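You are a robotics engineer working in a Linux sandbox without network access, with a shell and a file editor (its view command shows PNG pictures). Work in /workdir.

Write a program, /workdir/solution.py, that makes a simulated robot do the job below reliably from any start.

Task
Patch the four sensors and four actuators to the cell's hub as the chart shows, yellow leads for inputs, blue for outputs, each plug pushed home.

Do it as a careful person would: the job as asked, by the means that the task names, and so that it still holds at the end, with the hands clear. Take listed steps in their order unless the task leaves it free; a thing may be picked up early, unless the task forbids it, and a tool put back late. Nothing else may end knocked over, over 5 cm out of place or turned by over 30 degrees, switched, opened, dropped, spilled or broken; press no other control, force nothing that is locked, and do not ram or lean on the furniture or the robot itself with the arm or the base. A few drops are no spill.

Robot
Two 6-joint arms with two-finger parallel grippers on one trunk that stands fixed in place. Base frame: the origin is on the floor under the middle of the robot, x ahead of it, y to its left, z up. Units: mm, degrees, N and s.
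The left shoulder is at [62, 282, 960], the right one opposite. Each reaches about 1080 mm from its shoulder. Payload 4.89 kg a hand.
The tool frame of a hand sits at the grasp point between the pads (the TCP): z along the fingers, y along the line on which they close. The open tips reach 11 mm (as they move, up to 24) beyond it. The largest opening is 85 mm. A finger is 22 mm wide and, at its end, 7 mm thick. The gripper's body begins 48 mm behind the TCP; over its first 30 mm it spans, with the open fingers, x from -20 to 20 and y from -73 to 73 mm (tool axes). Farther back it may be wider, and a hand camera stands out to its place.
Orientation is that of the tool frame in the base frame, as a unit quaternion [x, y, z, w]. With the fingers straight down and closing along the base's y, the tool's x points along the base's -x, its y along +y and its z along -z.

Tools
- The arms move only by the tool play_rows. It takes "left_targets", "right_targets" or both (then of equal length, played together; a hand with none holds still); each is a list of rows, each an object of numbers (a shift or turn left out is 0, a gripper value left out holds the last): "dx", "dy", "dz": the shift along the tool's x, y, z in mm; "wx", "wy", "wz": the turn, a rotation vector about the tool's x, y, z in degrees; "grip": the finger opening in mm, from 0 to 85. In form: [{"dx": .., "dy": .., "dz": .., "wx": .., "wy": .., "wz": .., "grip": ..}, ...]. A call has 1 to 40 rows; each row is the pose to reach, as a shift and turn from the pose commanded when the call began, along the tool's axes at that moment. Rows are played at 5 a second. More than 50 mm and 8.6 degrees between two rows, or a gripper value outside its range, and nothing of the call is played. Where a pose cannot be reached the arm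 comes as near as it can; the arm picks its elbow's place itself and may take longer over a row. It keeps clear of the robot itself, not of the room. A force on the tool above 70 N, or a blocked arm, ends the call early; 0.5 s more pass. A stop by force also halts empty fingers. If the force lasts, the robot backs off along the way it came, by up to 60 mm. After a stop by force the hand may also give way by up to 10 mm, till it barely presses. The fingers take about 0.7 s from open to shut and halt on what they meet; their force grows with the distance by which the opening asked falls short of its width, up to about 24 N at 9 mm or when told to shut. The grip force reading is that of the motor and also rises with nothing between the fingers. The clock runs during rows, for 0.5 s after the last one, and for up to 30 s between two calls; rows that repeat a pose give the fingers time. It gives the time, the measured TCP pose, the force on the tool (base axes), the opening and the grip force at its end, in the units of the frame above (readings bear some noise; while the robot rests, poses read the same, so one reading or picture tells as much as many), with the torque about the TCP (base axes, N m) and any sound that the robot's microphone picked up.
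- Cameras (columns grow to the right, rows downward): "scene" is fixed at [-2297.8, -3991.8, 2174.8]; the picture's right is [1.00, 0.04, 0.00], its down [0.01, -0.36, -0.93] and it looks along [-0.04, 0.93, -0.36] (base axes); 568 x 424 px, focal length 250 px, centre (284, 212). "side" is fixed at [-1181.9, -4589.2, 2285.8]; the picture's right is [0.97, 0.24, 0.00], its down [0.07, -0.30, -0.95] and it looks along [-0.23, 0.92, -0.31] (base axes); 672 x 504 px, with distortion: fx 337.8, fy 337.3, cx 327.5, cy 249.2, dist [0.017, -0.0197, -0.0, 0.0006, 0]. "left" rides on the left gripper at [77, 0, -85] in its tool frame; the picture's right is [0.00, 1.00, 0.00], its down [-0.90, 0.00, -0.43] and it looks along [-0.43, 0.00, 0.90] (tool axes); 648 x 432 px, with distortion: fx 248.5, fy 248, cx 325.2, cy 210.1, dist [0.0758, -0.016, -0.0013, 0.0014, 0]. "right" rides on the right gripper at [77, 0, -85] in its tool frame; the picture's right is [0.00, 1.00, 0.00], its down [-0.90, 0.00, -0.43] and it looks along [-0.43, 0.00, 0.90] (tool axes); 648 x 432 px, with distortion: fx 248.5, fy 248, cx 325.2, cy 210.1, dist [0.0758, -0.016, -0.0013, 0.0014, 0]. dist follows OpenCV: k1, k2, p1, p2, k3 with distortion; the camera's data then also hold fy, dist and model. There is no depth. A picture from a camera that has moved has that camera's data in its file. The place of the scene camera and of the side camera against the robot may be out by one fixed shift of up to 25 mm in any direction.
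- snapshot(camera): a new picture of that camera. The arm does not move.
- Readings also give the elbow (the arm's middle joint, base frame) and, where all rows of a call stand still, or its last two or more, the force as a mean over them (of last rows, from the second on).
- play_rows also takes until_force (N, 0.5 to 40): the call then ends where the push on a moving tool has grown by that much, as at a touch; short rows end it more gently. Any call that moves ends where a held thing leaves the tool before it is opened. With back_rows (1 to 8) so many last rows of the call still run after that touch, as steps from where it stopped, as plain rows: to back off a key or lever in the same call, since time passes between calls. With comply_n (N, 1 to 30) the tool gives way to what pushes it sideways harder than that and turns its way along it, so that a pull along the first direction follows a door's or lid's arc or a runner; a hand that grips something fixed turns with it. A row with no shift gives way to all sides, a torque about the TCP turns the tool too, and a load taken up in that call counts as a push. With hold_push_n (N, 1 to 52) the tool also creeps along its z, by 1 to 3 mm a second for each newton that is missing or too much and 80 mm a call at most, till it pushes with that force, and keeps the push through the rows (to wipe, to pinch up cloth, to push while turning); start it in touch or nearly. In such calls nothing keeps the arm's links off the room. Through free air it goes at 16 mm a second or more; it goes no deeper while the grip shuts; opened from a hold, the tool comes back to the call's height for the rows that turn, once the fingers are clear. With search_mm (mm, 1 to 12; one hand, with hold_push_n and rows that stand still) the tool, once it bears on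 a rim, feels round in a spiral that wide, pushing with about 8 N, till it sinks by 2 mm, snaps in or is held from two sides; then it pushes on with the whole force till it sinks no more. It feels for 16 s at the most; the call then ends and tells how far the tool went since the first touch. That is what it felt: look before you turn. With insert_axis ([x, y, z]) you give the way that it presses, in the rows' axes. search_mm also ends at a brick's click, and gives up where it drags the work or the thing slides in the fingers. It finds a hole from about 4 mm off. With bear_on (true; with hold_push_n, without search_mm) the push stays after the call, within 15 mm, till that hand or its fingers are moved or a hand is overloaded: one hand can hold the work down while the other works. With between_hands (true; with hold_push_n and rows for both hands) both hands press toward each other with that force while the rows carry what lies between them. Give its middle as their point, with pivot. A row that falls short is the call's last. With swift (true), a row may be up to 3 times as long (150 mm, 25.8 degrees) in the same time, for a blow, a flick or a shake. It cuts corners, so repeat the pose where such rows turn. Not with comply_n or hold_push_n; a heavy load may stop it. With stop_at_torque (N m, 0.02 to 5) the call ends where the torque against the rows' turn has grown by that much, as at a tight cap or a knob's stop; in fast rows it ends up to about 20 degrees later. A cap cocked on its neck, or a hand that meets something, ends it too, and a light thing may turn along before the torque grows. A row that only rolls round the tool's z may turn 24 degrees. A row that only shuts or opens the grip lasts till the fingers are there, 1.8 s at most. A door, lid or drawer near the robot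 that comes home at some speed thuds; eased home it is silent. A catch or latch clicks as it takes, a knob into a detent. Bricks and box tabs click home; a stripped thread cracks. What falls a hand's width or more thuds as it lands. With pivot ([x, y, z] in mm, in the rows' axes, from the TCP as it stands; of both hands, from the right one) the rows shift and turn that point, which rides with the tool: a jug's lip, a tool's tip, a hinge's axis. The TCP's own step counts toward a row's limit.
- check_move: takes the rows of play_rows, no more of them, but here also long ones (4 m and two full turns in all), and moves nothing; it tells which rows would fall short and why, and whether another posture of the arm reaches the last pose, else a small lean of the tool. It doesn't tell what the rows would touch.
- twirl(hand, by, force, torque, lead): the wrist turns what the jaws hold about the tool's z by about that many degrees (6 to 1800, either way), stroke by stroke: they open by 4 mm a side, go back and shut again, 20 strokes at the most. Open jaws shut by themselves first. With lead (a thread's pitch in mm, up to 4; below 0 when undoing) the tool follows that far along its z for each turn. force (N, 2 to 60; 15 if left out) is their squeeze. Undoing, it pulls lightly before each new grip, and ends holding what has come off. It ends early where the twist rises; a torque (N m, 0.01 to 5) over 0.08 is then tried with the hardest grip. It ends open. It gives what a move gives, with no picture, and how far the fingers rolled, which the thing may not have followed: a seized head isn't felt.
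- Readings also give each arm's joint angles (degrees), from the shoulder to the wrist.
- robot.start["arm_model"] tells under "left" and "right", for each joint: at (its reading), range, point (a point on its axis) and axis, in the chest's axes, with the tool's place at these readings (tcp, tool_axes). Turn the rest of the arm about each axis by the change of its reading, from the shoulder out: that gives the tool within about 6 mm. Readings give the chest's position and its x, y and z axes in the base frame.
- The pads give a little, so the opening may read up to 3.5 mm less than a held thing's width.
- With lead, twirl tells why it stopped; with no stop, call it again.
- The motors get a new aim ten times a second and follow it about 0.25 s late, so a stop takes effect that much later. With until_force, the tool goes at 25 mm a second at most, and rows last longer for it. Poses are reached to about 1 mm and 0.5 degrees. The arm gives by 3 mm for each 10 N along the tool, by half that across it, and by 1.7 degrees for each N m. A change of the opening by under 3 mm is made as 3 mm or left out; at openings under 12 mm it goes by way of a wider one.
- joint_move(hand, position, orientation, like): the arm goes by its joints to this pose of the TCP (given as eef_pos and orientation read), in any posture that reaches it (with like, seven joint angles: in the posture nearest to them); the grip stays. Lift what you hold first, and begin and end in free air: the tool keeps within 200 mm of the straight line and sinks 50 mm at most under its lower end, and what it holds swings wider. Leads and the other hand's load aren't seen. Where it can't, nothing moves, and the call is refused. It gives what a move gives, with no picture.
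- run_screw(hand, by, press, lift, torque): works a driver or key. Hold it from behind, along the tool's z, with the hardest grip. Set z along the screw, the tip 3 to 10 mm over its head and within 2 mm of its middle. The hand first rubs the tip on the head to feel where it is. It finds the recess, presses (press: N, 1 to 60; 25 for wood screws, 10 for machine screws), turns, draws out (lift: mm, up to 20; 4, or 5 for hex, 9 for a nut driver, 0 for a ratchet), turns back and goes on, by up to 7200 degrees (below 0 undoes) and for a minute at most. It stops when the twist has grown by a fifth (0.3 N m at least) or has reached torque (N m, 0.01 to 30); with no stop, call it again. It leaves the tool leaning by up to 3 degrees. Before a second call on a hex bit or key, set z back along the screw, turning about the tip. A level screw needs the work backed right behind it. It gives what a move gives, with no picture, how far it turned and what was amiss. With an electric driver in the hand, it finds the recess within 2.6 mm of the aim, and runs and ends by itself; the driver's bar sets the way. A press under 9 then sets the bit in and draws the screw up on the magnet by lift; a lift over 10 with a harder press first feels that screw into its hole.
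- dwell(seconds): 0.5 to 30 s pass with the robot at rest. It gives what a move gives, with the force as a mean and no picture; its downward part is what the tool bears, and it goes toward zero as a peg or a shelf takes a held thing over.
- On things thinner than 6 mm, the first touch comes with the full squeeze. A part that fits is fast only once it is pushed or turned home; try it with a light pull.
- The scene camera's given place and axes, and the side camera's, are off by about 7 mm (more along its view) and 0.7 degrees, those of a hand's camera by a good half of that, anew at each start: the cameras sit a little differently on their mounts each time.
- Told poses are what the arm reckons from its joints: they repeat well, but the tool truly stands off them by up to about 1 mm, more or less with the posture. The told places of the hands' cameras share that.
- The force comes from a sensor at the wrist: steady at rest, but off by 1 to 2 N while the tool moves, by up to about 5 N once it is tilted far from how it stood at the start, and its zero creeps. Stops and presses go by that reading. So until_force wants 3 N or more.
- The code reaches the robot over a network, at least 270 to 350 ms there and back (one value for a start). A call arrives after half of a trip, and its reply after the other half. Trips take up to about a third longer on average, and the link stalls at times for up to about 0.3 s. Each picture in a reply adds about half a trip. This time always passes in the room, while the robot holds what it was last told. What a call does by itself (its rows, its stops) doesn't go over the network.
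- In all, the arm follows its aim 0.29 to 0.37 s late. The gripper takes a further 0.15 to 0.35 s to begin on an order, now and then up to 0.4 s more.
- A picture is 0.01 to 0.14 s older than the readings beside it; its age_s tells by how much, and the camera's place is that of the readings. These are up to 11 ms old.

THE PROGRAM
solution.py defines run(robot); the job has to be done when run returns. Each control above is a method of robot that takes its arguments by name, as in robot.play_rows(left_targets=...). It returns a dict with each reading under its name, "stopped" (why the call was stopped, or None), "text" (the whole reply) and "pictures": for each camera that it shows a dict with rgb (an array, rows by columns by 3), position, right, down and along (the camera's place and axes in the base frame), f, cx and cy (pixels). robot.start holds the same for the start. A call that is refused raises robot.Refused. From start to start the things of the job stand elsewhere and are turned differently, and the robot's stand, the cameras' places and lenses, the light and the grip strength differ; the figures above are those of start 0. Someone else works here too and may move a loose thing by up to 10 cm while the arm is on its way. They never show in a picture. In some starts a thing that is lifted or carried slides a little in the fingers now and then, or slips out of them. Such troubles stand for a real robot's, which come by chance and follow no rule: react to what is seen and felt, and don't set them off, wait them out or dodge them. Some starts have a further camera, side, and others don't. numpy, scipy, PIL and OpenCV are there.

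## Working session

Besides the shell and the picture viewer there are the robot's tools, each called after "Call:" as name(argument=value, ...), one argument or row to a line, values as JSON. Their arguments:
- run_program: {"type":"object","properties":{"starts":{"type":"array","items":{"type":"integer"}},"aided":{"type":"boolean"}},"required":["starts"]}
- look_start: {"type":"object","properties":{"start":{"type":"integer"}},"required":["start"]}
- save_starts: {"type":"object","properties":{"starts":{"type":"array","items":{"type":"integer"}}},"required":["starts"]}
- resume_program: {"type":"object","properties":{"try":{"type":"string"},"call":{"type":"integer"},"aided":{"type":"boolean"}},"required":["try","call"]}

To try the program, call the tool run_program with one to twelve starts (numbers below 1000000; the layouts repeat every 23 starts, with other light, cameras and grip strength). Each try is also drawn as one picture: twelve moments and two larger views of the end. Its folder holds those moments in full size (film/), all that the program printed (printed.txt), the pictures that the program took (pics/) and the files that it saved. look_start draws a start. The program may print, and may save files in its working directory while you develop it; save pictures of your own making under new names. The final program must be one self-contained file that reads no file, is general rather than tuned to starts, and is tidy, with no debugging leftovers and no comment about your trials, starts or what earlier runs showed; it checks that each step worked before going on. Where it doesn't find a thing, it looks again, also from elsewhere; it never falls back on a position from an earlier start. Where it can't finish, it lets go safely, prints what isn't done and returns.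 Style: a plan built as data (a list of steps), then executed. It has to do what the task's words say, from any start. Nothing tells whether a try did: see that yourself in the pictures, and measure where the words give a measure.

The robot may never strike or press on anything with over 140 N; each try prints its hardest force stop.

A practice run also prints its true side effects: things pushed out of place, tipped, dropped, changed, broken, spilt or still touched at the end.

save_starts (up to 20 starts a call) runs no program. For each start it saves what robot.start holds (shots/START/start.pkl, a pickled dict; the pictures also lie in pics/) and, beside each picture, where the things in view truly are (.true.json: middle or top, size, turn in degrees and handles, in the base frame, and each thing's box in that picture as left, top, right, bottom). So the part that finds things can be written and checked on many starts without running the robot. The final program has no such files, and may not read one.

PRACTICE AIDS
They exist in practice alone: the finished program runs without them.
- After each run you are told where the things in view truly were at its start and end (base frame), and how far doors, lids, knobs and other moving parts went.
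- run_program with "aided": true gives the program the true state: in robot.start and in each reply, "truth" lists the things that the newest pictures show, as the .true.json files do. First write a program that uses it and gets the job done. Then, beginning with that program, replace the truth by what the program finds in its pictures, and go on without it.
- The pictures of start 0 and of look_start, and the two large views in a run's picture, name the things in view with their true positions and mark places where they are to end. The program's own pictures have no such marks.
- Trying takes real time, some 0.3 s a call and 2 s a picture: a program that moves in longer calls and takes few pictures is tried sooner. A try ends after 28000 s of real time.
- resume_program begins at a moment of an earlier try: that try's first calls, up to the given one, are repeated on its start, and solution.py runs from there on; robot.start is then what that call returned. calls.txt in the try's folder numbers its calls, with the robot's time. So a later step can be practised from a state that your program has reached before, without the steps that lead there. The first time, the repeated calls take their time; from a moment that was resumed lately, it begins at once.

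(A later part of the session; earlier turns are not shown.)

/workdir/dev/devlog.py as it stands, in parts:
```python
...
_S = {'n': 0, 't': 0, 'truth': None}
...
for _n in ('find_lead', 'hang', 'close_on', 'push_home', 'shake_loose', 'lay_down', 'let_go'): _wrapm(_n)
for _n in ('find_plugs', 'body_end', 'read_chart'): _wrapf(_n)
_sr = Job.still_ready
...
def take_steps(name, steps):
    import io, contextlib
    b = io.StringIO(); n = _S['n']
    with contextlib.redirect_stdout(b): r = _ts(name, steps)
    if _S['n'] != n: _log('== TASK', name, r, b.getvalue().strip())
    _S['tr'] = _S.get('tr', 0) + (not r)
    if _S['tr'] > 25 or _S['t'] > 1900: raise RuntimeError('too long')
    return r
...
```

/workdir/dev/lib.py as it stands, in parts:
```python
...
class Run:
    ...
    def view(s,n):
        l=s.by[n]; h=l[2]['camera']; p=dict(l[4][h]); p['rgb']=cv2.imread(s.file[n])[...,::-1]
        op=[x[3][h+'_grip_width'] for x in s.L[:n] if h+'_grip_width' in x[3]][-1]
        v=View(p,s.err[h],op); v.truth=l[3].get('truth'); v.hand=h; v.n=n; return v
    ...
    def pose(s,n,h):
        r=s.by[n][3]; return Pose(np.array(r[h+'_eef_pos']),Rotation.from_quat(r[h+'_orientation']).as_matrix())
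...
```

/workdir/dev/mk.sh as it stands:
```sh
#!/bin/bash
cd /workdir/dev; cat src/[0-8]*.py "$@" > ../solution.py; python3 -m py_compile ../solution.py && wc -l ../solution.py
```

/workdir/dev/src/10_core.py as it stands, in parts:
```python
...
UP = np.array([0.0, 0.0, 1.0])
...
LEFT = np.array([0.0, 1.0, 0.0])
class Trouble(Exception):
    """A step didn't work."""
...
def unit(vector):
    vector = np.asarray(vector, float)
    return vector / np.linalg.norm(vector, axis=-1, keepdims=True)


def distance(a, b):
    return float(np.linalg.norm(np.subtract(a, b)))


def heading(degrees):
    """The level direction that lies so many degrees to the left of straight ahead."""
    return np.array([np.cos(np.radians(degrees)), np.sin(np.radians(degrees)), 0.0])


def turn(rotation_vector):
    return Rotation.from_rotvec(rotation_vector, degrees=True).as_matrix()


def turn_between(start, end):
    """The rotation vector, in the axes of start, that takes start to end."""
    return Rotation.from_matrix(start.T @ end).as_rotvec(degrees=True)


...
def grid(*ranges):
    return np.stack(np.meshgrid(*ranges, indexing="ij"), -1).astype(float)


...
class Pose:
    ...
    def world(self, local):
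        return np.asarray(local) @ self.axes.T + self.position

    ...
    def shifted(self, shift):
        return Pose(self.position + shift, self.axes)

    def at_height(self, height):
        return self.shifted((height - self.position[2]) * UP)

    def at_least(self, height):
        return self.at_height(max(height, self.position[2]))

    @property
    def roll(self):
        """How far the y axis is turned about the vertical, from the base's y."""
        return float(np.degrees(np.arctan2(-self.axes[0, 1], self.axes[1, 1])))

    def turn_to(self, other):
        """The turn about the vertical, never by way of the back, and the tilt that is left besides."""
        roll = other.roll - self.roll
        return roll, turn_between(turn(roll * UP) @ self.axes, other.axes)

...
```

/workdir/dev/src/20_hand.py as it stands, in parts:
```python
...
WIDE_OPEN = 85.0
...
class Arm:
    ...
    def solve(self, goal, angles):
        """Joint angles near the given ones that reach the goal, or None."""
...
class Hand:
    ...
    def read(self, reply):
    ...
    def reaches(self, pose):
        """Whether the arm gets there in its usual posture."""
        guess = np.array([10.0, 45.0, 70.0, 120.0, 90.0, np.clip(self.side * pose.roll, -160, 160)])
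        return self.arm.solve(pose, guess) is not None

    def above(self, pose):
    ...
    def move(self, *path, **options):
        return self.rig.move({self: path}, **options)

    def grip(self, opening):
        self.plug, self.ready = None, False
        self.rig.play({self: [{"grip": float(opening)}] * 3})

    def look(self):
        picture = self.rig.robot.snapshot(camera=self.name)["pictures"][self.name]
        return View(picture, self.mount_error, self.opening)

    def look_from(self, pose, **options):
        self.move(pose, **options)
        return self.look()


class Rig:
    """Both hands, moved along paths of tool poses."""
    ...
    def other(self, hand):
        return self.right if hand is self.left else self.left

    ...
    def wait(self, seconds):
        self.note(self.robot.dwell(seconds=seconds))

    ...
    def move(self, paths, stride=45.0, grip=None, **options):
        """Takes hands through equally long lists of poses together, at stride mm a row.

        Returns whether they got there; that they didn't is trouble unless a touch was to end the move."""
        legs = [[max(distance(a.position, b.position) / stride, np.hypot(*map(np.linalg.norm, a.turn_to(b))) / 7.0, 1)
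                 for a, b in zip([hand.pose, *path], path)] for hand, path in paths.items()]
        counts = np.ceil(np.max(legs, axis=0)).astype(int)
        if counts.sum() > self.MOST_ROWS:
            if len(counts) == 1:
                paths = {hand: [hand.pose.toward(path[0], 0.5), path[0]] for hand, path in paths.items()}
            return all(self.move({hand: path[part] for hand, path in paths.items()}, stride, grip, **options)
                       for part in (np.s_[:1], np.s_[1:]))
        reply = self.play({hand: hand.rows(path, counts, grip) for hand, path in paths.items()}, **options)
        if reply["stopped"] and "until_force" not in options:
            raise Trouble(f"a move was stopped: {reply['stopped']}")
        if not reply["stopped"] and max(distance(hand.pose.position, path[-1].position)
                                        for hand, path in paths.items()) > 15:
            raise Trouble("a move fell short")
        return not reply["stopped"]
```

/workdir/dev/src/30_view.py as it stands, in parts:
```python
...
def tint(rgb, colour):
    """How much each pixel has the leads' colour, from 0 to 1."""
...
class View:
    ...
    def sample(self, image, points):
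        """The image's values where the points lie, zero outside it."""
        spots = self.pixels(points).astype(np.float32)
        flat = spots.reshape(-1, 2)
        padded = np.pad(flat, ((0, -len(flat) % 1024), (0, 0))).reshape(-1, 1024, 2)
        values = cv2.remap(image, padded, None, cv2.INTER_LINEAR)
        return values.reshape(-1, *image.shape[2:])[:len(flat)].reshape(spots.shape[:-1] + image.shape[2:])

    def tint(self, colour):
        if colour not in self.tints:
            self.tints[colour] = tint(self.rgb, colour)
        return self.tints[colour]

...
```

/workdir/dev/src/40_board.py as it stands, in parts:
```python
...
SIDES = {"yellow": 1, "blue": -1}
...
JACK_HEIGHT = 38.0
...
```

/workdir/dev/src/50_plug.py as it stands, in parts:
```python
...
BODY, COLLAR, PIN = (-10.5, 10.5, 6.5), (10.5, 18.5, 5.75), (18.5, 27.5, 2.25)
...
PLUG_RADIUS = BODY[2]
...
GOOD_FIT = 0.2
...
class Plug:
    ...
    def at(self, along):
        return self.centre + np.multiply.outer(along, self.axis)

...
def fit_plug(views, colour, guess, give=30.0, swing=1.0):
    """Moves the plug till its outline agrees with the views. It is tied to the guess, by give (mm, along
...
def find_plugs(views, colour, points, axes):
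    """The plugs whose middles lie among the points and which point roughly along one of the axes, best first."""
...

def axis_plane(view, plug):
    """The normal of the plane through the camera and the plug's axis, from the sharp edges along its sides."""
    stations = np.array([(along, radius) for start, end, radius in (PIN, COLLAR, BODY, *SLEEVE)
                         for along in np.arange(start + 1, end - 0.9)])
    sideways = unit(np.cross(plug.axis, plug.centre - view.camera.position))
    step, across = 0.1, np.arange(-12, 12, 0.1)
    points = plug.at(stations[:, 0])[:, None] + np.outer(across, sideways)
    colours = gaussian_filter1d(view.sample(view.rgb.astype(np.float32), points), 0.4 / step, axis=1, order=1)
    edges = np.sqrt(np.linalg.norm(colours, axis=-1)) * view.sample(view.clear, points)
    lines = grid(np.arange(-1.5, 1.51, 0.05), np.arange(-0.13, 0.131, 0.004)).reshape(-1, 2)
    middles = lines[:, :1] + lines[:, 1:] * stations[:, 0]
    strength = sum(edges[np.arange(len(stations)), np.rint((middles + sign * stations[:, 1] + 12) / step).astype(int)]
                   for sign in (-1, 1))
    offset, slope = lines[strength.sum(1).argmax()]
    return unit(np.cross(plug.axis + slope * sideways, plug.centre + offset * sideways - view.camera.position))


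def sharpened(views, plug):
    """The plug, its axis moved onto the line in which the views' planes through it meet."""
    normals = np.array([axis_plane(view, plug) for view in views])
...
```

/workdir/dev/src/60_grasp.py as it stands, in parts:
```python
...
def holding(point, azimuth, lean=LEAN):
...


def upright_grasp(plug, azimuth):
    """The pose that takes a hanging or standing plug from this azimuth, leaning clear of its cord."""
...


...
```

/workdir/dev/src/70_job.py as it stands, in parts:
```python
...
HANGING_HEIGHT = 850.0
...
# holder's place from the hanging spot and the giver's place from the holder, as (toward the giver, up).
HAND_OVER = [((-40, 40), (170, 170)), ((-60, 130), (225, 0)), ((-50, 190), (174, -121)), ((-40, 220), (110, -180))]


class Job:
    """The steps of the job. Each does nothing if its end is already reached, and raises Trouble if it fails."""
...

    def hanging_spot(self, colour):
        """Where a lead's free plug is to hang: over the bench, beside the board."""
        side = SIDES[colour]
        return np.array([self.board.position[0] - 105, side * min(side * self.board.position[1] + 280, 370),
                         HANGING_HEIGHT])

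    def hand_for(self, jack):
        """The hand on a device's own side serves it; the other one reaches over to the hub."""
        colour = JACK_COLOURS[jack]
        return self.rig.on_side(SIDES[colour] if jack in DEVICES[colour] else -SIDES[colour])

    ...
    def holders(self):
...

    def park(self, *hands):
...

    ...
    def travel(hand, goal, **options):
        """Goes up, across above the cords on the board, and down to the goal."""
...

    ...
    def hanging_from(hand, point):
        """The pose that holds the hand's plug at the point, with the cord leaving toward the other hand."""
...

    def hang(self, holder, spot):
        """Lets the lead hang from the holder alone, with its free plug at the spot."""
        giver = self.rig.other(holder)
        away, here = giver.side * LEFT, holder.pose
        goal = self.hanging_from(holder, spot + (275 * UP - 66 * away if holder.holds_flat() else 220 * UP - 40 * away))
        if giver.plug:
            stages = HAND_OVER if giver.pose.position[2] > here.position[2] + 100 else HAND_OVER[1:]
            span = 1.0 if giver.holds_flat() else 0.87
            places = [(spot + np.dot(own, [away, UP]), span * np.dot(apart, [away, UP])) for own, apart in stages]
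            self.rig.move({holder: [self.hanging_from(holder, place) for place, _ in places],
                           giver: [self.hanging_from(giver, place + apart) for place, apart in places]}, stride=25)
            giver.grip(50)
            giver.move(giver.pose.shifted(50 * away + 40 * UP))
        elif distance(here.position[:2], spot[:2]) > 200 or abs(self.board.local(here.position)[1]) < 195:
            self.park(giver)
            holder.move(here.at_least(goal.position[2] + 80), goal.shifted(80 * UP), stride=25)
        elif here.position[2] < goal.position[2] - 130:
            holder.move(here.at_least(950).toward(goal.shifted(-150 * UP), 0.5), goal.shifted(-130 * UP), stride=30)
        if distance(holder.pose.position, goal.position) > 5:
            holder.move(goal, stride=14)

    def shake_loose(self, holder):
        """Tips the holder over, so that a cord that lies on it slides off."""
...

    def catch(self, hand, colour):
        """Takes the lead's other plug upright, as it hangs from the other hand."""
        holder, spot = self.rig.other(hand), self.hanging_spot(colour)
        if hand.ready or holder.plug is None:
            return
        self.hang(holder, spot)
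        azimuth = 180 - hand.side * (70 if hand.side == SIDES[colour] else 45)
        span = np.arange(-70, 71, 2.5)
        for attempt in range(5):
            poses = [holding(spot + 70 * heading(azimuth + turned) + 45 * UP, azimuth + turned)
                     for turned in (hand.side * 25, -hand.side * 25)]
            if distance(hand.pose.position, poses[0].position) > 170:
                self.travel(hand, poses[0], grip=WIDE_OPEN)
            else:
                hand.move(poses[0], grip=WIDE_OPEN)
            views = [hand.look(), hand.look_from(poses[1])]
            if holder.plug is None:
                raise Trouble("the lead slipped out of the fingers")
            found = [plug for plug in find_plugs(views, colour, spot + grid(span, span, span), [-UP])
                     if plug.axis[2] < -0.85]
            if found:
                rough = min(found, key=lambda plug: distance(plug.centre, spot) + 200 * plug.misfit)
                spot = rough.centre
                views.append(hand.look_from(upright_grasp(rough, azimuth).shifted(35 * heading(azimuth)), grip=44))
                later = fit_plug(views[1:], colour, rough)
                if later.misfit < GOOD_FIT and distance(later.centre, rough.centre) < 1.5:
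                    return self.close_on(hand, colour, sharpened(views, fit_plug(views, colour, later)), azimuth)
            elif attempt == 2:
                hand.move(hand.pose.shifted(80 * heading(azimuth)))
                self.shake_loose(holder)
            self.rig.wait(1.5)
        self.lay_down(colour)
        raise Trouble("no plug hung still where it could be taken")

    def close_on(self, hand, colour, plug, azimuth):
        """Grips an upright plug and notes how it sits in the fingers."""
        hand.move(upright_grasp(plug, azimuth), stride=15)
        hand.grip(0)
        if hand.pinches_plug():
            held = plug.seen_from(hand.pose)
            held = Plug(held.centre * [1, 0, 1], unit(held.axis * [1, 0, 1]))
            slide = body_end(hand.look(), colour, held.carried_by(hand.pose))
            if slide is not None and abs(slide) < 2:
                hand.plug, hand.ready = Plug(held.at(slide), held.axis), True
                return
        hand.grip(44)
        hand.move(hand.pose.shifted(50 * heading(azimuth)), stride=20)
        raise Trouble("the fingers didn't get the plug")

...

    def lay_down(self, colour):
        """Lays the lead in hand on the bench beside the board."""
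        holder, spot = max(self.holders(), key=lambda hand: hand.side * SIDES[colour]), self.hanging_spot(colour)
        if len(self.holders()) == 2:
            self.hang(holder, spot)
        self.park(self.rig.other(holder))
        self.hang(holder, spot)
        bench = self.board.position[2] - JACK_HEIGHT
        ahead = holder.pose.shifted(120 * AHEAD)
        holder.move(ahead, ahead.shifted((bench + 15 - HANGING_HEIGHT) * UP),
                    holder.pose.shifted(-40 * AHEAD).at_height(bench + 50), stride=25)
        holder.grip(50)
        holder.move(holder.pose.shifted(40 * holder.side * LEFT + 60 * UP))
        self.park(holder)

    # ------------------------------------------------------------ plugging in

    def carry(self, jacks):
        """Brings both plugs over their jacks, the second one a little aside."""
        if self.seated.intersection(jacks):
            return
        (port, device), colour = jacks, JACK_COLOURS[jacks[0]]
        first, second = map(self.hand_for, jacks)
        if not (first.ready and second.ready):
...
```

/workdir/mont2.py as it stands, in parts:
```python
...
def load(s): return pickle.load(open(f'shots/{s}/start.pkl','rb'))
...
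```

View /workdir/view/v.png

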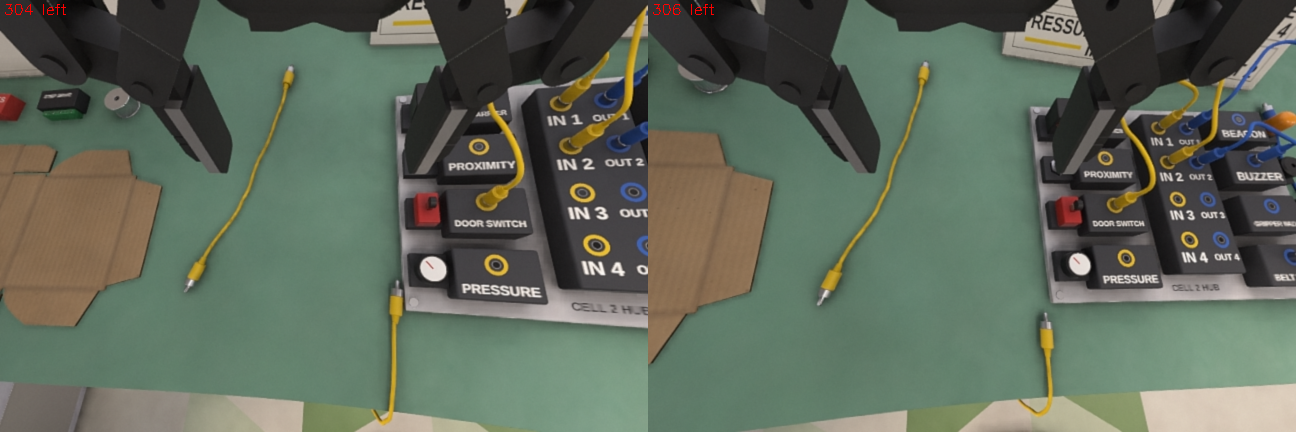

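```bash
nproc; cd /workdir/dev; cat > a13.py <<'E'
from lib import *
import pickle
class FR: pass
st=pickle.load(open(sorted(glob.glob('/workdir/shots/*/start.pkl'))[0],'rb'))
r=FR(); r.start=st
rig=Rig(r)
for h in rig.hands[:1]:
  for y in (190,280,370):
    for lean,z in ((0,1125),(0,1030),(10,1030),(35,1070),(35,980)):
        print(y,lean,z,max([x for x in range(700,1100,10) if h.reaches(holding([x,y,z],180,lean))],default=0),end=' | ')
    print()
# far hand limits
h=rig.right
for y in (190,280,370):
    def ok(x):
        spot=np.array([x,y,850.]); az=225
        ps=[holding(spot+70*heading(az+t)+45*UP,az+t) for t in (-35,35)]+[holding(spot,az+t) for t in (-10,10)]
        ps+=[p.at_least(985) for p in ps[:2]]
        ps+=[Job.hanging_from(type('H',(),dict(side=-1,holds_flat=lambda s:False))(),spot+np.dot(own,[LEFT,UP])) for own,_ in HAND_OVER]
        return [h.reaches(p) for p in ps]
    print(y,[(x,''.join('+' if o else '-' for o in ok(x))) for x in range(720,860,20)])
E
python3 a13.py
```

```text
2
190 0 1125 830 | 190 0 1030 880 | 190 10 1030 930 | 190 35 1070 1030 | 190 35 980 1060 | 
280 0 1125 850 | 280 0 1030 900 | 280 10 1030 950 | 280 35 1070 1050 | 280 35 980 1080 | 
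370 0 1125 860 | 370 0 1030 910 | 370 10 1030 960 | 370 35 1070 1060 | 370 35 980 1090 | 
190 [(720, '++++++++++'), (740, '++++++++++'), (760, '++++++++++'), (780, '++++++++++'), (800, '++++++++++'), (820, '++++++++++'), (840, '++++++++++')]
280 [(720, '++++++++++'), (740, '++++++++++'), (760, '++++++++++'), (780, '++++++++++'), (800, '+++++++++-'), (820, '++++++++--'), (840, '+++-+++---')]
370 [(720, '+++++++++-'), (740, '++++++++--'), (760, '++---+++--'), (780, '-+--------'), (800, '----------'), (820, '----------'), (840, '----------')]
```

```bash
cd /workdir/dev; python3 - <<'E'
p='src/20_hand.py'; s=open(p).read()
s=s.replace('''        return self.arm.solve(pose, guess) is not None
''','''        return abs(pose.roll) < 168 and self.arm.solve(pose, guess) is not None
''')
s=s.replace('''        if not reply["stopped"] and max(distance(hand.pose.position, path[-1].position)
                                        for hand, path in paths.items()) > 15:
''','''        if not reply["stopped"] and not all(hand.pose.is_near(path[-1]) for hand, path in paths.items()):
''')
open(p,'w').write(s)
p='src/10_core.py'; s=open(p).read()
s=s.replace('''    @property
    def roll(self):''','''    def is_near(self, other):
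        return distance(self.position, other.position) < 15 and np.linalg.norm(turn_between(self.axes, other.axes)) < 5

    @property
    def roll(self):''')
open(p,'w').write(s)
p='src/50_plug.py'; s=open(p).read()
s=s.replace('''def axis_plane(view, plug):''','''def unrest(first, second, colour, plug):
    """The share of the plug's outline that differs between two pictures from one place."""
    sideways = unit(np.cross(plug.axis, plug.centre - first.camera.position))
    points = plug.at(np.arange(-14, 15))[:, None] + np.outer(np.arange(-10, 11), sideways)
    before, after = (view.sample(view.tint(colour), points) for view in (first, second))
    return np.abs(after - before).sum() / (2 * PLUG_RADIUS * (BODY[1] - BODY[0]))


def axis_plane(view, plug):''')
open(p,'w').write(s)
p='src/70_job.py'; s=open(p).read()
a=s.index("    def hanging_spot(self, colour):"); b=s.index("    def hand_for(self, jack):")
s=s[:a]+'''    def hanging_spot(self, side):
        """Where a lead's free plug is to hang: over the bench, beside the board and in reach of both hands."""
        outward = min(side * self.board.position[1] + 280, 370)
        return np.array([self.board.position[0] - 105 - max(outward - 330, 0) / 2, side * outward, HANGING_HEIGHT])

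'''+s[b:]
a=s.index("    def catch(self, hand, colour):"); b=s.index("    def close_on(self")
s=s[:a]+'''    def catch(self, hand, colour):
        """Takes the lead's other plug upright, as it hangs from the other hand."""
        holder, spot = self.rig.other(hand), self.hanging_spot(SIDES[colour])
        if hand.ready or holder.plug is None:
            return
        self.hang(holder, spot)
        span = np.arange(-70, 71, 2.5)
        for attempt, aside in enumerate((0, 0, 10, -10, 0, 10)):
            azimuth = 180 - hand.side * (aside + (70 if hand.side == SIDES[colour] else 45))
            poses = [holding(spot + 70 * heading(azimuth + turned) + 45 * UP, azimuth + turned)
                     for turned in (hand.side * 25, -hand.side * 25)]
            if distance(hand.pose.position, poses[0].position) > 170:
                self.travel(hand, poses[0], grip=WIDE_OPEN)
            else:
                hand.move(poses[0], grip=WIDE_OPEN)
            views = [hand.look(), hand.look_from(poses[1])]
            if holder.plug is None:
                raise Trouble("the lead slipped out of the fingers")
            found = [plug for plug in find_plugs(views, colour, spot + grid(span, span, span), [-UP])
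                     if plug.axis[2] < -0.85]
            if found:
                rough = min(found, key=lambda plug: distance(plug.centre, spot) + 200 * plug.misfit)
                spot = rough.centre
                views.append(hand.look_from(upright_grasp(rough, azimuth).shifted(35 * heading(azimuth)), grip=44))
                plug = fit_plug(views, colour, rough)
                if plug.misfit < GOOD_FIT and unrest(views[-1], hand.look(), colour, plug) < 0.15:
                    return self.close_on(hand, colour, sharpened(views, plug), azimuth)
            elif attempt == 2:
                hand.move(hand.pose.shifted(80 * heading(azimuth)))
                self.shake_loose(holder)
            self.rig.wait(1.5)
        self.lay_down(colour)
        raise Trouble("no plug hung still where it could be taken")

'''+s[b:]
a=s.index("    def lay_down(self, colour):"); b=s.index("    # ------------------------------------------------------------ plugging in")
s=s[:a]+'''    def lay_down(self, colour):
        """Lays the lead in hand out straight on the bench, on its holder's side of the board."""
        holder = max(self.holders(), key=lambda hand: hand.side * SIDES[colour])
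        spot = self.hanging_spot(holder.side)
        if len(self.holders()) == 2:
            self.hang(holder, spot)
        self.park(self.rig.other(holder))
        self.hang(holder, spot)
        beside = self.board.position * [1, 0, 1] + spot * LEFT - JACK_HEIGHT * UP
        holder.move(*(holding(beside + [ahead, 0, height], 180) for ahead, height in LAYING), stride=25)
        holder.grip(50)
        self.park(holder)

'''+s[b:]
s=s.replace('''((-40, 220), (110, -180))]
''','''((-40, 220), (110, -180))]
# The way of a hand that lays a lead down, as (ahead of the board's middle, above the bench).
LAYING = [(65, 300), (55, 220), (-100, 150), (-165, 35)]
''')
s=s.replace("holder.move(here.at_least(goal.position[2] + 80), goal.shifted(80 * UP), stride=25)","holder.move(here.at_least(goal.position[2] + 80), goal.shifted(80 * UP), stride=25)")
open(p,'w').write(s)
p='devlog.py'; s=open(p).read()
s=s.replace("('find_plugs', 'body_end', 'read_chart')","('find_plugs', 'body_end', 'read_chart', 'unrest')")
s=s.replace("if _S['tr'] > 25 or","if _S['tr'] > 14 or")
open(p,'w').write(s)
E
grep -n "hanging_spot" src/*.py; ./mk.sh devlog.py
```

```text
src/70_job.py:45:    def hanging_spot(self, side):
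src/70_job.py:192:        holder, spot = self.rig.other(hand), self.hanging_spot(SIDES[colour])
src/70_job.py:250:        spot = self.hanging_spot(holder.side)
1311 ../solution.py
```

Call:
run_program(
  starts=[0,2,4,5,6,7],
  aided=true,
)

```text
start 0: the program ran to its end; ended at 1137 s after 568 calls; force stops 0; side effects: io yellow lead is still touched; io yellow lead is still touched; io blue lead is still touched; io blue lead is still touched; picture: runs/012_start0/film.png
truly, at the start (base frame, mm): yellow lead middle [809.0, 137.0, 743.0]; yellow plug middle [652.0, 137.0, 746.0], turned -89.0 degrees; yellow lead middle [880.0, 202.0, 743.0]; yellow plug middle [723.0, 197.0, 746.0], turned -91.0 degrees; yellow plug middle [1036.0, 207.0, 746.0], turned -91.0 degrees; yellow lead middle [735.0, 188.0, 745.0]; yellow plug middle [641.0, 213.0, 747.0], turned -75.0 degrees; yellow plug middle [665.0, 150.0, 746.0], turned 78.0 degrees; yellow lead middle [802.0, 302.0, 743.0]; yellow plug middle [647.0, 328.0, 746.0], turned -99.0 degrees; yellow plug middle [957.0, 279.0, 746.0], turned -99.0 degrees; blue lead middle [799.0, -318.0, 743.0]; blue plug middle [643.0, -323.0, 746.0], turned -88.0 degrees; blue plug middle [956.0, -314.0, 746.0], turned -88.0 degrees; blue lead middle [793.0, -350.0, 743.0]; blue plug middle [636.0, -355.0, 746.0], turned -88.0 degrees
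truly, at the end (base frame, mm): yellow lead middle [817.0, -46.0, 821.0]; yellow plug middle [859.0, 14.0, 791.0], turned -178.0 degrees; yellow plug middle [749.0, -70.0, 792.0], turned 107.0 degrees; yellow lead middle [877.0, -13.0, 809.0]; yellow plug middle [794.0, 14.0, 791.0], turned 175.0 degrees; yellow plug middle [906.0, -70.0, 791.0], turned 158.0 degrees; yellow lead middle [800.0, -10.0, 823.0]; yellow plug middle [729.0, 14.0, 791.0], turned -101.0 degrees; yellow plug middle [801.0, -70.0, 791.0], turned 59.0 degrees; yellow lead middle [915.0, -34.0, 862.0]; yellow plug middle [924.0, 14.0, 791.0], turned 166.0 degrees; yellow plug middle [854.0, -71.0, 791.0], turned 153.0 degrees; blue lead middle [867.0, -169.0, 861.0]; blue plug middle [924.0, -194.0, 791.0], turned 6.0 degrees; blue plug middle [802.0, -110.0, 791.0], turned 31.0 degrees; blue lead middle [921.0, -162.0, 837.0]
truly, parts that move: brown spares box lid turns from 90 (shut) to 0 (open) degrees: 0 at the start, 0 to 0 on the way, 0 at the end; brown spares box lid flap turns from 90 (shut) to 0 (open) degrees: 0 at the start, 0 to 0 on the way, 0 at the end; brown spares box right lid wing turns from 90 (shut) to 0 (open) degrees: 0 at the start, 0 to 0 on the way, 0 at the end; brown spares box left lid wing turns from 90 (shut) to 0 (open) degrees: 0 at the start, 0 to 0 on the way, 0 at the end; brown spares box back wall turns from 90 (shut) to 0 (open) degrees: -0 at the start, -0 to -0 on the way, -0 at the end; brown spares box right back ear turns from 90 (shut) to 0 (open) degrees: 0 at the start, 0 to 0 on the way, 0 at the end; brown spares box left back ear turns from 90 (shut) to 0 (open) degrees: 0 at the start, 0 to 0 on the way, 0 at the end
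tion.py", line 1300, in take_steps
    if _S['tr'] > 14 or _S['t'] > 1900: raise RuntimeError('too long')
                                        ^^^^^^^^^^^^^^^^^^^^^^^^^^^^^^
RuntimeError: too long

seated 15 t 1137.2 troubles 15

start 2: the program ran to its end; ended at 1183 s after 557 calls; force stops 0; side effects: none; picture: runs/012_start2/film.png
truly, at the start (base frame, mm): yellow lead middle [825.0, 235.0, 743.0]; yellow plug middle [668.0, 236.0, 746.0], turned -90.0 degrees; yellow plug middle [982.0, 236.0, 746.0], turned -90.0 degrees; yellow lead middle [791.0, 275.0, 743.0]; yellow plug middle [634.0, 274.0, 746.0], turned -89.0 degrees; yellow plug middle [947.0, 278.0, 746.0], turned -89.0 degrees; yellow lead middle [835.0, 313.0, 743.0]; yellow plug middle [678.0, 317.0, 746.0], turned -91.0 degrees; yellow plug middle [992.0, 311.0, 746.0], turned -91.0 degrees; yellow lead middle [812.0, 399.0, 743.0]; yellow plug middle [661.0, 358.0, 746.0], turned -74.0 degrees; yellow plug middle [963.0, 442.0, 746.0], turned -74.0 degrees; blue lead middle [895.0, -198.0, 743.0]; blue plug middle [739.0, -215.0, 746.0], turned -84.0 degrees; blue plug middle [1049.0, -170.0, 746.0], turned -74.0 degrees; blue lead middle [825.0, -227.0, 743.0]
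truly, at the end (base frame, mm): yellow lead middle [915.0, 64.0, 861.0]; yellow plug middle [924.0, 114.0, 791.0], turned 158.0 degrees; yellow plug middle [854.0, 29.0, 791.0], turned 142.0 degrees; yellow lead middle [878.0, 86.0, 811.0]; yellow plug middle [794.0, 114.0, 791.0], turned 173.0 degrees; yellow plug middle [906.0, 29.0, 791.0], turned 149.0 degrees; yellow lead middle [803.0, 97.0, 820.0]; yellow plug middle [729.0, 114.0, 791.0], turned -174.0 degrees; yellow plug middle [802.0, 30.0, 791.0], turned 151.0 degrees; yellow lead middle [825.0, 61.0, 861.0]; yellow plug middle [859.0, 114.0, 791.0], turned 164.0 degrees; yellow plug middle [750.0, 30.0, 791.0], turned 149.0 degrees; blue lead middle [806.0, -20.0, 845.0]; blue plug middle [794.0, -94.0, 791.0], turned 0.0 degrees; blue plug middle [750.0, -10.0, 791.0], turned 80.0 degrees; blue lead middle [921.0, -64.0, 841.0]
truly, parts that move: brown spares box lid flap turns from 90 (shut) to 0 (open) degrees: 0 at the start, 0 to 0 on the way, 0 at the end; brown spares box lid turns from 90 (shut) to 0 (open) degrees: 0 at the start, 0 to 0 on the way, 0 at the end; brown spares box left lid wing turns from 90 (shut) to 0 (open) degrees: 0 at the start, 0 to 0 on the way, 0 at the end; brown spares box right lid wing turns from 90 (shut) to 0 (open) degrees: 0 at the start, 0 to 0 on the way, 0 at the end; brown spares box back wall turns from 90 (shut) to 0 (open) degrees: -0 at the start, -0 to -0 on the way, -0 at the end; brown spares box right back ear turns from 90 (shut) to 0 (open) degrees: 0 at the start, 0 to 0 on the way, 0 at the end; brown spares box left back ear turns from 90 (shut) to 0 (open) degrees: 0 at the start, 0 to 0 on the way, 0 at the end
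All eight leads are patched.
seated 16 t 1182.7 troubles 2

start 4: the program ran to its end; ended at 1098 s after 536 calls; force stops 0; side effects: none; picture: runs/012_start4/film.png
truly, at the start (base frame, mm): yellow lead middle [794.0, 236.0, 743.0]; yellow plug middle [637.0, 240.0, 746.0], turned -91.0 degrees; yellow plug middle [951.0, 233.0, 746.0], turned -91.0 degrees; yellow lead middle [810.0, 278.0, 743.0]; yellow plug middle [653.0, 279.0, 746.0], turned -90.0 degrees; yellow plug middle [967.0, 279.0, 746.0], turned -90.0 degrees; yellow lead middle [784.0, 316.0, 743.0]; yellow plug middle [628.0, 323.0, 746.0], turned -92.0 degrees; yellow plug middle [941.0, 311.0, 746.0], turned -92.0 degrees; yellow lead middle [899.0, 396.0, 743.0]; yellow plug middle [743.0, 408.0, 746.0], turned -94.0 degrees; yellow plug middle [1056.0, 386.0, 746.0], turned -94.0 degrees; blue lead middle [817.0, -220.0, 743.0]; blue plug middle [661.0, -220.0, 746.0], turned -90.0 degrees; blue plug middle [974.0, -221.0, 746.0], turned -90.0 degrees; blue lead middle [829.0, -262.0, 743.0]
truly, at the end (base frame, mm): yellow lead middle [916.0, 33.0, 830.0]; yellow plug middle [924.0, 113.0, 791.0], turned 153.0 degrees; yellow plug middle [854.0, 30.0, 791.0], turned 112.0 degrees; yellow lead middle [879.0, 86.0, 811.0]; yellow plug middle [794.0, 114.0, 791.0], turned 173.0 degrees; yellow plug middle [906.0, 30.0, 791.0], turned 149.0 degrees; yellow lead middle [804.0, 91.0, 835.0]; yellow plug middle [729.0, 114.0, 791.0], turned 171.0 degrees; yellow plug middle [802.0, 30.0, 791.0], turned 144.0 degrees; yellow lead middle [827.0, 64.0, 860.0]; yellow plug middle [859.0, 114.0, 791.0], turned 160.0 degrees; yellow plug middle [750.0, 30.0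, 791.0], turned 151.0 degrees; blue lead middle [925.0, -61.0, 818.0]; blue plug middle [859.0, -94.0, 791.0], turned 15.0 degrees; blue plug middle [906.0, -10.0, 791.0], turned 33.0 degrees; blue lead middle [819.0, -71.0, 833.0]
truly, parts that move: brown spares box lid turns from 90 (shut) to 0 (open) degrees: 0 at the start, 0 to 0 on the way, 0 at the end; brown spares box lid flap turns from 90 (shut) to 0 (open) degrees: 0 at the start, 0 to 0 on the way, 0 at the end; brown spares box left lid wing turns from 90 (shut) to 0 (open) degrees: 0 at the start, 0 to 0 on the way, 0 at the end; brown spares box right lid wing turns from 90 (shut) to 0 (open) degrees: 0 at the start, 0 to 0 on the way, 0 at the end; brown spares box back wall turns from 90 (shut) to 0 (open) degrees: -0 at the start, -0 to -0 on the way, -0 at the end; brown spares box right back ear turns from 90 (shut) to 0 (open) degrees: 0 at the start, 0 to 0 on the way, 0 at the end; brown spares box left back ear turns from 90 (shut) to 0 (open) degrees: 0 at the start, 0 to 0 on the way, 0 at the end
All eight leads are patched.
seated 16 t 1097.9 troubles 1

start 5: the program ran to its end; ended at 951 s after 490 calls; force stops 0; side effects: none; picture: runs/012_start5/film.png
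truly, at the start (base frame, mm): yellow lead middle [856.0, 128.0, 743.0]; yellow plug middle [699.0, 120.0, 746.0], turned -87.0 degrees; yellow plug middle [1012.0, 138.0, 746.0], turned -87.0 degrees; yellow lead middle [873.0, 193.0, 743.0]; yellow plug middle [717.0, 180.0, 746.0], turned -85.0 degrees; yellow plug middle [1029.0, 208.0, 746.0], turned -85.0 degrees; yellow lead middle [810.0, 218.0, 743.0]; yellow plug middle [653.0, 219.0, 746.0], turned -90.0 degrees; yellow plug middle [967.0, 219.0, 746.0], turned -90.0 degrees; yellow lead middle [927.0, 286.0, 743.0]; yellow plug middle [771.0, 305.0, 746.0], turned -97.0 degrees; yellow plug middle [1083.0, 268.0, 746.0], turned -97.0 degrees; blue lead middle [807.0, -322.0, 743.0]; blue plug middle [650.0, -318.0, 746.0], turned -92.0 degrees; blue plug middle [963.0, -327.0, 746.0], turned -92.0 degrees; blue lead middle [893.0, -409.0, 743.0]
truly, at the end (base frame, mm): yellow lead middle [825.0, -39.0, 860.0]; yellow plug middle [858.0, 14.0, 791.0], turned 168.0 degrees; yellow plug middle [750.0, -70.0, 791.0], turned 141.0 degrees; yellow lead middle [803.0, -7.0, 834.0]; yellow plug middle [728.0, 14.0, 791.0], turned 170.0 degrees; yellow plug middle [802.0, -70.0, 791.0], turned 151.0 degrees; yellow lead middle [877.0, -13.0, 809.0]; yellow plug middle [793.0, 14.0, 791.0], turned 173.0 degrees; yellow plug middle [906.0, -70.0, 791.0], turned 155.0 degrees; yellow lead middle [916.0, -33.0, 860.0]; yellow plug middle [923.0, 14.0, 791.0], turned 161.0 degrees; yellow plug middle [854.0, -70.0, 791.0], turned 151.0 degrees; blue lead middle [819.0, -167.0, 811.0]; blue plug middle [729.0, -194.0, 791.0], turned 11.0 degrees; blue plug middle [854.0, -110.0, 791.0], turned 26.0 degrees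; blue lead middle [798.0, -158.0, 862.0]
truly, parts that move: brown spares box lid flap turns from 90 (shut) to 0 (open) degrees: 0 at the start, 0 to 0 on the way, 0 at the end; brown spares box lid turns from 90 (shut) to 0 (open) degrees: 0 at the start, 0 to 0 on the way, 0 at the end; brown spares box right lid wing turns from 90 (shut) to 0 (open) degrees: 0 at the start, 0 to 0 on the way, 0 at the end; brown spares box left lid wing turns from 90 (shut) to 0 (open) degrees: 0 at the start, 0 to 0 on the way, 0 at the end; brown spares box back wall turns from 90 (shut) to 0 (open) degrees: -0 at the start, -0 to -0 on the way, -0 at the end; brown spares box right back ear turns from 90 (shut) to 0 (open) degrees: 0 at the start, 0 to 0 on the way, 0 at the end
All eight leads are patched.
seated 16 t 951.3 troubles 0

start 6: the program ran to its end; ended at 972 s after 481 calls; force stops 0; side effects: none; picture: runs/012_start6/film.png
truly, at the start (base frame, mm): yellow lead middle [906.0, 292.0, 744.0]; yellow plug middle [751.0, 312.0, 746.0], turned -96.0 degrees; yellow plug middle [1062.0, 273.0, 746.0], turned -95.0 degrees; yellow lead middle [823.0, 287.0, 743.0]; yellow plug middle [668.0, 265.0, 746.0], turned -85.0 degrees; yellow plug middle [978.0, 310.0, 746.0], turned -86.0 degrees; yellow lead middle [798.0, 348.0, 743.0]; yellow plug middle [641.0, 343.0, 746.0], turned -88.0 degrees; yellow plug middle [954.0, 355.0, 746.0], turned -88.0 degrees; yellow lead middle [844.0, 402.0, 743.0]; yellow plug middle [688.0, 410.0, 746.0], turned -93.0 degrees; yellow plug middle [1001.0, 395.0, 746.0], turned -93.0 degrees; blue lead middle [813.0, -155.0, 743.0]; blue plug middle [656.0, -159.0, 746.0], turned -89.0 degrees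; blue plug middle [970.0, -153.0, 746.0], turned -89.0 degrees; blue lead middle [820.0, -202.0, 743.0]
truly, at the end (base frame, mm): yellow lead middle [916.0, 119.0, 861.0]; yellow plug middle [923.0, 164.0, 791.0], turned 160.0 degrees; yellow plug middle [854.0, 80.0, 791.0], turned 151.0 degrees; yellow lead middle [825.0, 121.0, 862.0]; yellow plug middle [859.0, 164.0, 791.0], turned -173.0 degrees; yellow plug middle [749.0, 80.0, 791.0], turned 142.0 degrees; yellow lead middle [878.0, 136.0, 811.0]; yellow plug middle [793.0, 164.0, 791.0], turned 168.0 degrees; yellow plug middle [906.0, 80.0, 791.0], turned 150.0 degrees; yellow lead middle [799.0, 137.0, 839.0]; yellow plug middle [728.0, 164.0, 791.0], turned 161.0 degrees; yellow plug middle [802.0, 80.0, 791.0], turned 147.0 degrees; blue lead middle [819.0, -18.0, 812.0]; blue plug middle [729.0, -44.0, 791.0], turned 10.0 degrees; blue plug middle [854.0, 40.0, 791.0], turned 28.0 degrees; blue lead middle [800.0, -1.0, 859.0]
truly, parts that move: brown spares box lid turns from 90 (shut) to 0 (open) degrees: 0 at the start, 0 to 0 on the way, 0 at the end; brown spares box lid flap turns from 90 (shut) to 0 (open) degrees: 0 at the start, 0 to 0 on the way, 0 at the end; brown spares box right lid wing turns from 90 (shut) to 0 (open) degrees: 0 at the start, 0 to 0 on the way, 0 at the end; brown spares box left lid wing turns from 90 (shut) to 0 (open) degrees: 0 at the start, 0 to 0 on the way, 0 at the end; brown spares box back wall turns from 90 (shut) to 0 (open) degrees: -0 at the start, -0 to -0 on the way, -0 at the end; brown spares box right back ear turns from 90 (shut) to 0 (open) degrees: 0 at the start, 0 to 0 on the way, 0 at the end; brown spares box left back ear turns from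 90 (shut) to 0 (open) degrees: 0 at the start, 0 to 0 on the way, 0 at the end
All eight leads are patched.
seated 16 t 972.2 troubles 0

start 7: the program ran to its end; ended at 1891 s after 887 calls; force stops 0; side effects: none; picture: runs/012_start7/film.png
truly, at the start (base frame, mm): yellow lead middle [809.0, 179.0, 743.0]; yellow plug middle [652.0, 180.0, 746.0], turned -90.0 degrees; yellow plug middle [966.0, 179.0, 746.0], turned -90.0 degrees; yellow lead middle [810.0, 228.0, 743.0]; yellow plug middle [653.0, 229.0, 746.0], turned -90.0 degrees; yellow plug middle [967.0, 229.0, 746.0], turned -90.0 degrees; yellow lead middle [793.0, 264.0, 743.0]; yellow plug middle [636.0, 261.0, 746.0], turned -89.0 degrees; yellow plug middle [949.0, 269.0, 746.0], turned -89.0 degrees; yellow lead middle [799.0, 317.0, 743.0]; yellow plug middle [643.0, 306.0, 746.0], turned -85.0 degrees; yellow plug middle [955.0, 331.0, 746.0], turned -85.0 degrees; blue lead middle [894.0, -301.0, 743.0]; blue plug middle [739.0, -275.0, 746.0], turned -100.0 degrees; blue plug middle [1048.0, -329.0, 746.0], turned -100.0 degrees; blue lead middle [785.0, -314.0, 743.0]
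truly, at the end (base frame, mm): yellow lead middle [880.0, 40.0, 833.0]; yellow plug middle [794.0, 64.0, 791.0], turned 156.0 degrees; yellow plug middle [906.0, -20.0, 791.0], turned 148.0 degrees; yellow lead middle [1016.0, 182.0, 746.0]; yellow plug middle [959.0, 220.0, 746.0], turned 150.0 degrees; yellow lead middle [795.0, 244.0, 745.0]; yellow plug middle [917.0, 186.0, 747.0], turned 5.0 degrees; yellow plug middle [656.0, 239.0, 747.0], turned 157.0 degrees; yellow lead middle [916.0, 17.0, 861.0]; yellow plug middle [923.0, 64.0, 791.0], turned 163.0 degrees; yellow plug middle [854.0, -20.0, 791.0], turned 150.0 degrees; blue lead middle [894.0, -301.0, 743.0]; blue plug middle [739.0, -275.0, 746.0], turned -100.0 degrees; blue plug middle [1048.0, -329.0, 747.0], turned -100.0 degrees; blue plug middle [906.0, -60.0, 791.0], turned 31.0 degrees; blue lead middle [818.0, -122.0, 834.0]
truly, parts that move: brown spares box lid flap turns from 90 (shut) to 0 (open) degrees: 0 at the start, 0 to 0 on the way, 0 at the end; brown spares box right lid wing turns from 90 (shut) to 0 (open) degrees: 0 at the start, 0 to 0 on the way, 0 at the end; brown spares box lid turns from 90 (shut) to 0 (open) degrees: 0 at the start, 0 to 0 on the way, 0 at the end; brown spares box left lid wing turns from 90 (shut) to 0 (open) degrees: 0 at the start, 0 to 0 on the way, 0 at the end; brown spares box back wall turns from 90 (shut) to 0 (open) degrees: -0 at the start, -0 to -0 on the way, -0 at the end; brown spares box right back ear turns from 90 (shut) to 0 (open) degrees: 0 at the start, 0 to 0 on the way, 0 at the end
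tion.py", line 1300, in take_steps
    if _S['tr'] > 14 or _S['t'] > 1900: raise RuntimeError('too long')
                                        ^^^^^^^^^^^^^^^^^^^^^^^^^^^^^^
RuntimeError: too long

seated 10 t 1891.0 troubles 15
```

```bash
cd /workdir/runs; for s in 0 2 4 5 6 7; do echo == $s; grep -E "TASK.*False|TASK inspect|left the tool|out of reach|heard: (thud|crack)" 012_start$s/dev.log | sed -E 's/== TASK (.*) False .*: /\1 FAIL /' | cut -c1-200; done; cat 012_start*/dev.log | grep unrest | awk '{print $4}' | sort -n | uniq -c | tr '\n' ';'
```

```text
== 0
[477 967] == TASK inspect the board True 
[483 980] patch DOOR SWITCH to IN 1 FAIL the fingers didn't get the plug
[489 991] patch DOOR SWITCH to IN 1 FAIL the fingers didn't get the plug
[495 1002] patch DOOR SWITCH to IN 1 FAIL the fingers didn't get the plug
[501 1012] patch DOOR SWITCH to IN 1 FAIL the fingers didn't get the plug
[507 1023] patch DOOR SWITCH to IN 1 FAIL the fingers didn't get the plug
[513 1034] patch DOOR SWITCH to IN 1 FAIL the fingers didn't get the plug
[519 1045] patch DOOR SWITCH to IN 1 FAIL the fingers didn't get the plug
[525 1055] patch DOOR SWITCH to IN 1 FAIL the fingers didn't get the plug
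[532 1072] patch DOOR SWITCH to IN 1 FAIL the fingers didn't get the plug
[538 1083] patch DOOR SWITCH to IN 1 FAIL the fingers didn't get the plug
[544 1093] patch DOOR SWITCH to IN 1 FAIL the fingers didn't get the plug
[550 1104] patch DOOR SWITCH to IN 1 FAIL the fingers didn't get the plug
[556 1115] patch DOOR SWITCH to IN 1 FAIL the fingers didn't get the plug
[562 1126] patch DOOR SWITCH to IN 1 FAIL the fingers didn't get the plug
[568 1137] patch DOOR SWITCH to IN 1 FAIL the fingers didn't get the plug
== 2
[307 643] patch PRESSURE to IN 3 FAIL a move fell short
[504 1065] patch GRIPPER VALVE to OUT 4 FAIL the plug didn't go home in OUT 4
[556 1179] == TASK inspect the board True 
== 4
[188 385] patch LIGHT BARRIER to IN 2 FAIL a move fell short
[536 1098] == TASK inspect the board True 
== 5
[489 948] == TASK inspect the board True 
== 6
[481 972] == TASK inspect the board True 
== 7
[291 604] patch PRESSURE to IN 3 FAIL a move fell short
[294 612]     play_rows [] stopped in row 6 (left hand): the held thing left the tool head pan, tilt: [-13.9, 37.6] | heard: thud ('left', [725.1, 113.5, 1121.5], [2.4, 0.8, -0.3], 0.0)
[294 612] TROUBLE hang a move was stopped: stopped in row 6 (left hand): the held thing left the tool; the commanded pose is now the measured one
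[294 612] patch PRESSURE to IN 3 FAIL the held thing left the tool; the commanded pose is now the measured one
[338 705] patch PRESSURE to IN 3 FAIL the plug didn't go home in IN 3
[339 707] patch PRESSURE to IN 3 FAIL a move fell short
[381 798] patch PRESSURE to IN 3 FAIL no plug hung still where it could be taken
[430 901] patch PRESSURE to IN 3 FAIL no plug hung still where it could be taken
[479 1006] patch PRESSURE to IN 3 FAIL no plug hung still where it could be taken
[528 1113] patch PRESSURE to IN 3 FAIL no plug hung still where it could be taken
[632 1334] patch PROXIMITY to IN 4 FAIL no plug hung still where it could be taken
[642 1355] patch PROXIMITY to IN 4 FAIL the fingers didn't get the plug
[691 1465] patch PROXIMITY to IN 4 FAIL no plug hung still where it could be taken
[740 1570] patch PROXIMITY to IN 4 FAIL no plug hung still where it could be taken
[789 1678] patch PROXIMITY to IN 4 FAIL no plug hung still where it could be taken
[838 1783] patch PROXIMITY to IN 4 FAIL no plug hung still where it could be taken
[887 1891] patch PROXIMITY to IN 4 FAIL no plug hung still where it could be taken
      1 0.006397004;      1 0.006898904;      1 0.0070347534;      1 0.0070637967;      1 0.0073637087;      1 0.0074599967;      1 0.008201697;      1 0.00884443;      1 0.0090312045;      1 0.009228495;      1 0.0092511345;      1 0.009797384;      1 0.010093764;      1 0.01040494;      1 0.010497514;      1 0.010663655;      1 0.01068554;      1 0.011093618;      1 0.011485353;      1 0.011779574;      1 0.01184241;      1 0.0122197;      1 0.012635039;      1 0.012853999;      1 0.013790062;      1 0.013835426;      1 0.013866782;      1 0.013907401;      1 0.013998453;      1 0.014075382;      1 0.01423681;      1 0.014504102;      1 0.014609746;      1 0.014902502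;      1 0.01522215;      1 0.015327727;      1 0.015458023;      1 0.015744057;      1 0.0163572;      1 0.01649816;      1 0.01699722;      1 0.017162599;      1 0.017343668;      1 0.017674726;      1 0.01772197;      1 0.017728575;      1 0.017869031;      1 0.019034993;      1 0.019130213;      1 0.01917277;      1 0.019204827;      1 0.019241026;      1 0.019244704;      1 0.01924569;      1 0.019385805;      1 0.019446718;      1 0.0195171;      1 0.019525245;      1 0.019689875;      1 0.019782962;      1 0.019824836;      1 0.019866569;      1 0.01988964;      1 0.019949095;      1 0.02000679;      1 0.020034742;      1 0.0200898;      1 0.020342316;      1 0.020530935;      1 0.020672463;      1 0.020809885;      1 0.021588594;      1 0.021594903;      1 0.021719083;      1 0.021988953;      1 0.02226716;      1 0.02234257;      1 0.022467978;      1 0.022521622;      1 0.022619307;      1 0.023105629;      1 0.023493148;      1 0.02478701;      1 0.025092252;      1 0.025224824;      1 0.025733732;      1 0.029705478;      1 0.031148812;      1 0.031231573;      1 0.032058686;      1 0.032499794;      1 0.033304248;      1 0.033825792;      1 0.033878695;      1 0.034891702;      1 0.03744775;      1 0.040728167;
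```

```bash
cd /workdir/dev; cat > a14.py <<'E'
from lib import *
for name,n in (('012_start2',307),('012_start4',188),('012_start7',291),('012_start7',339)):
    R=Run(name); l=R.by[n]; print(name,n,[k for k in l[2]])
    print('\n'.join(x[:300] for x in l[3]['text'].split('\n') if not x.startswith(('left_','right_','time_s','chest','truth','left j','right j'))))
    p=[x for x in R.L[:n-1] if x[1]!='snapshot'][-1][0]
    for h in ('left','right'):
        if h+'_targets' in l[2]:
            rows=l[2][h+'_targets']; a=R.pose(p,h); r=rows[-1]
            goal=Pose(a.world([r['dx'],r['dy'],r['dz']]),a.axes@turn([r['wx'],r['wy'],r['wz']])); e=R.pose(n,h)
            print(h,len(rows),'from',a.position,round(a.roll),'goal',goal.position,round(goal.roll),'end',e.position,round(e.roll),turn_between(goal.axes,e.axes),l[3][h+'_joint angles'],l[3]['time_s']-R.by[p][3]['time_s'])
E
python3 a14.py
```

```text
012_start2 307 ['left_targets']

left 3 from [724.1 124.7 809.2] -67 goal [713.53 147.36 829.2 ] -67 end [709.5 146.2 814.7] -67 [ 0.95  0.93 -0.78] [0.9, 38.1, 0.0, 104.0, 157.4, 57.5, -61.7] 1.8000000000000682
012_start4 188 ['right_targets']

right 3 from [844.8  29.1 808.9] 4 goal [819.89  26.92 828.9 ] 4 end [820.3  26.6 813.1] 4 [-0.18  1.31 -0.41] [24.9, 56.4, 0.0, 71.9, 162.8, 101.7, 17.0] 1.8000000000000114
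012_start7 291 ['right_targets']
head pan, tilt: [-13.9, 37.6]
right 3 from [791.5 -20.8 806.8] 5 goal [766.6  -22.98 826.8 ] 5 end [766.4 -21.  810.7] 5 [-0.28  1.91  0.12] [23.1, 49.4, 0.0, 88.3, 173.2, 100.5, 14.9] 1.5
012_start7 339 ['left_targets', 'right_targets']
head pan, tilt: [-13.9, 37.6]
left 6 from [724.6 112.4 884.6] -65 goal [724.6 112.4 985. ] -65 end [725.1 112.5 984.2] -65 [0. 0. 0.] [3.4, 25.6, 0.0, 96.3, 142.8, 56.4, -55.2] 2.7999999999999545
right 6 from [791.  -16.6 836.4] 6 goal [791.  -16.6 985. ] 6 end [794.3 -16.8 970.2] 5 [ 0.6   1.44 -0.16] [22.2, 39.0, 0.0, 77.0, 148.5, 99.1, 14.2] 2.7999999999999545
```

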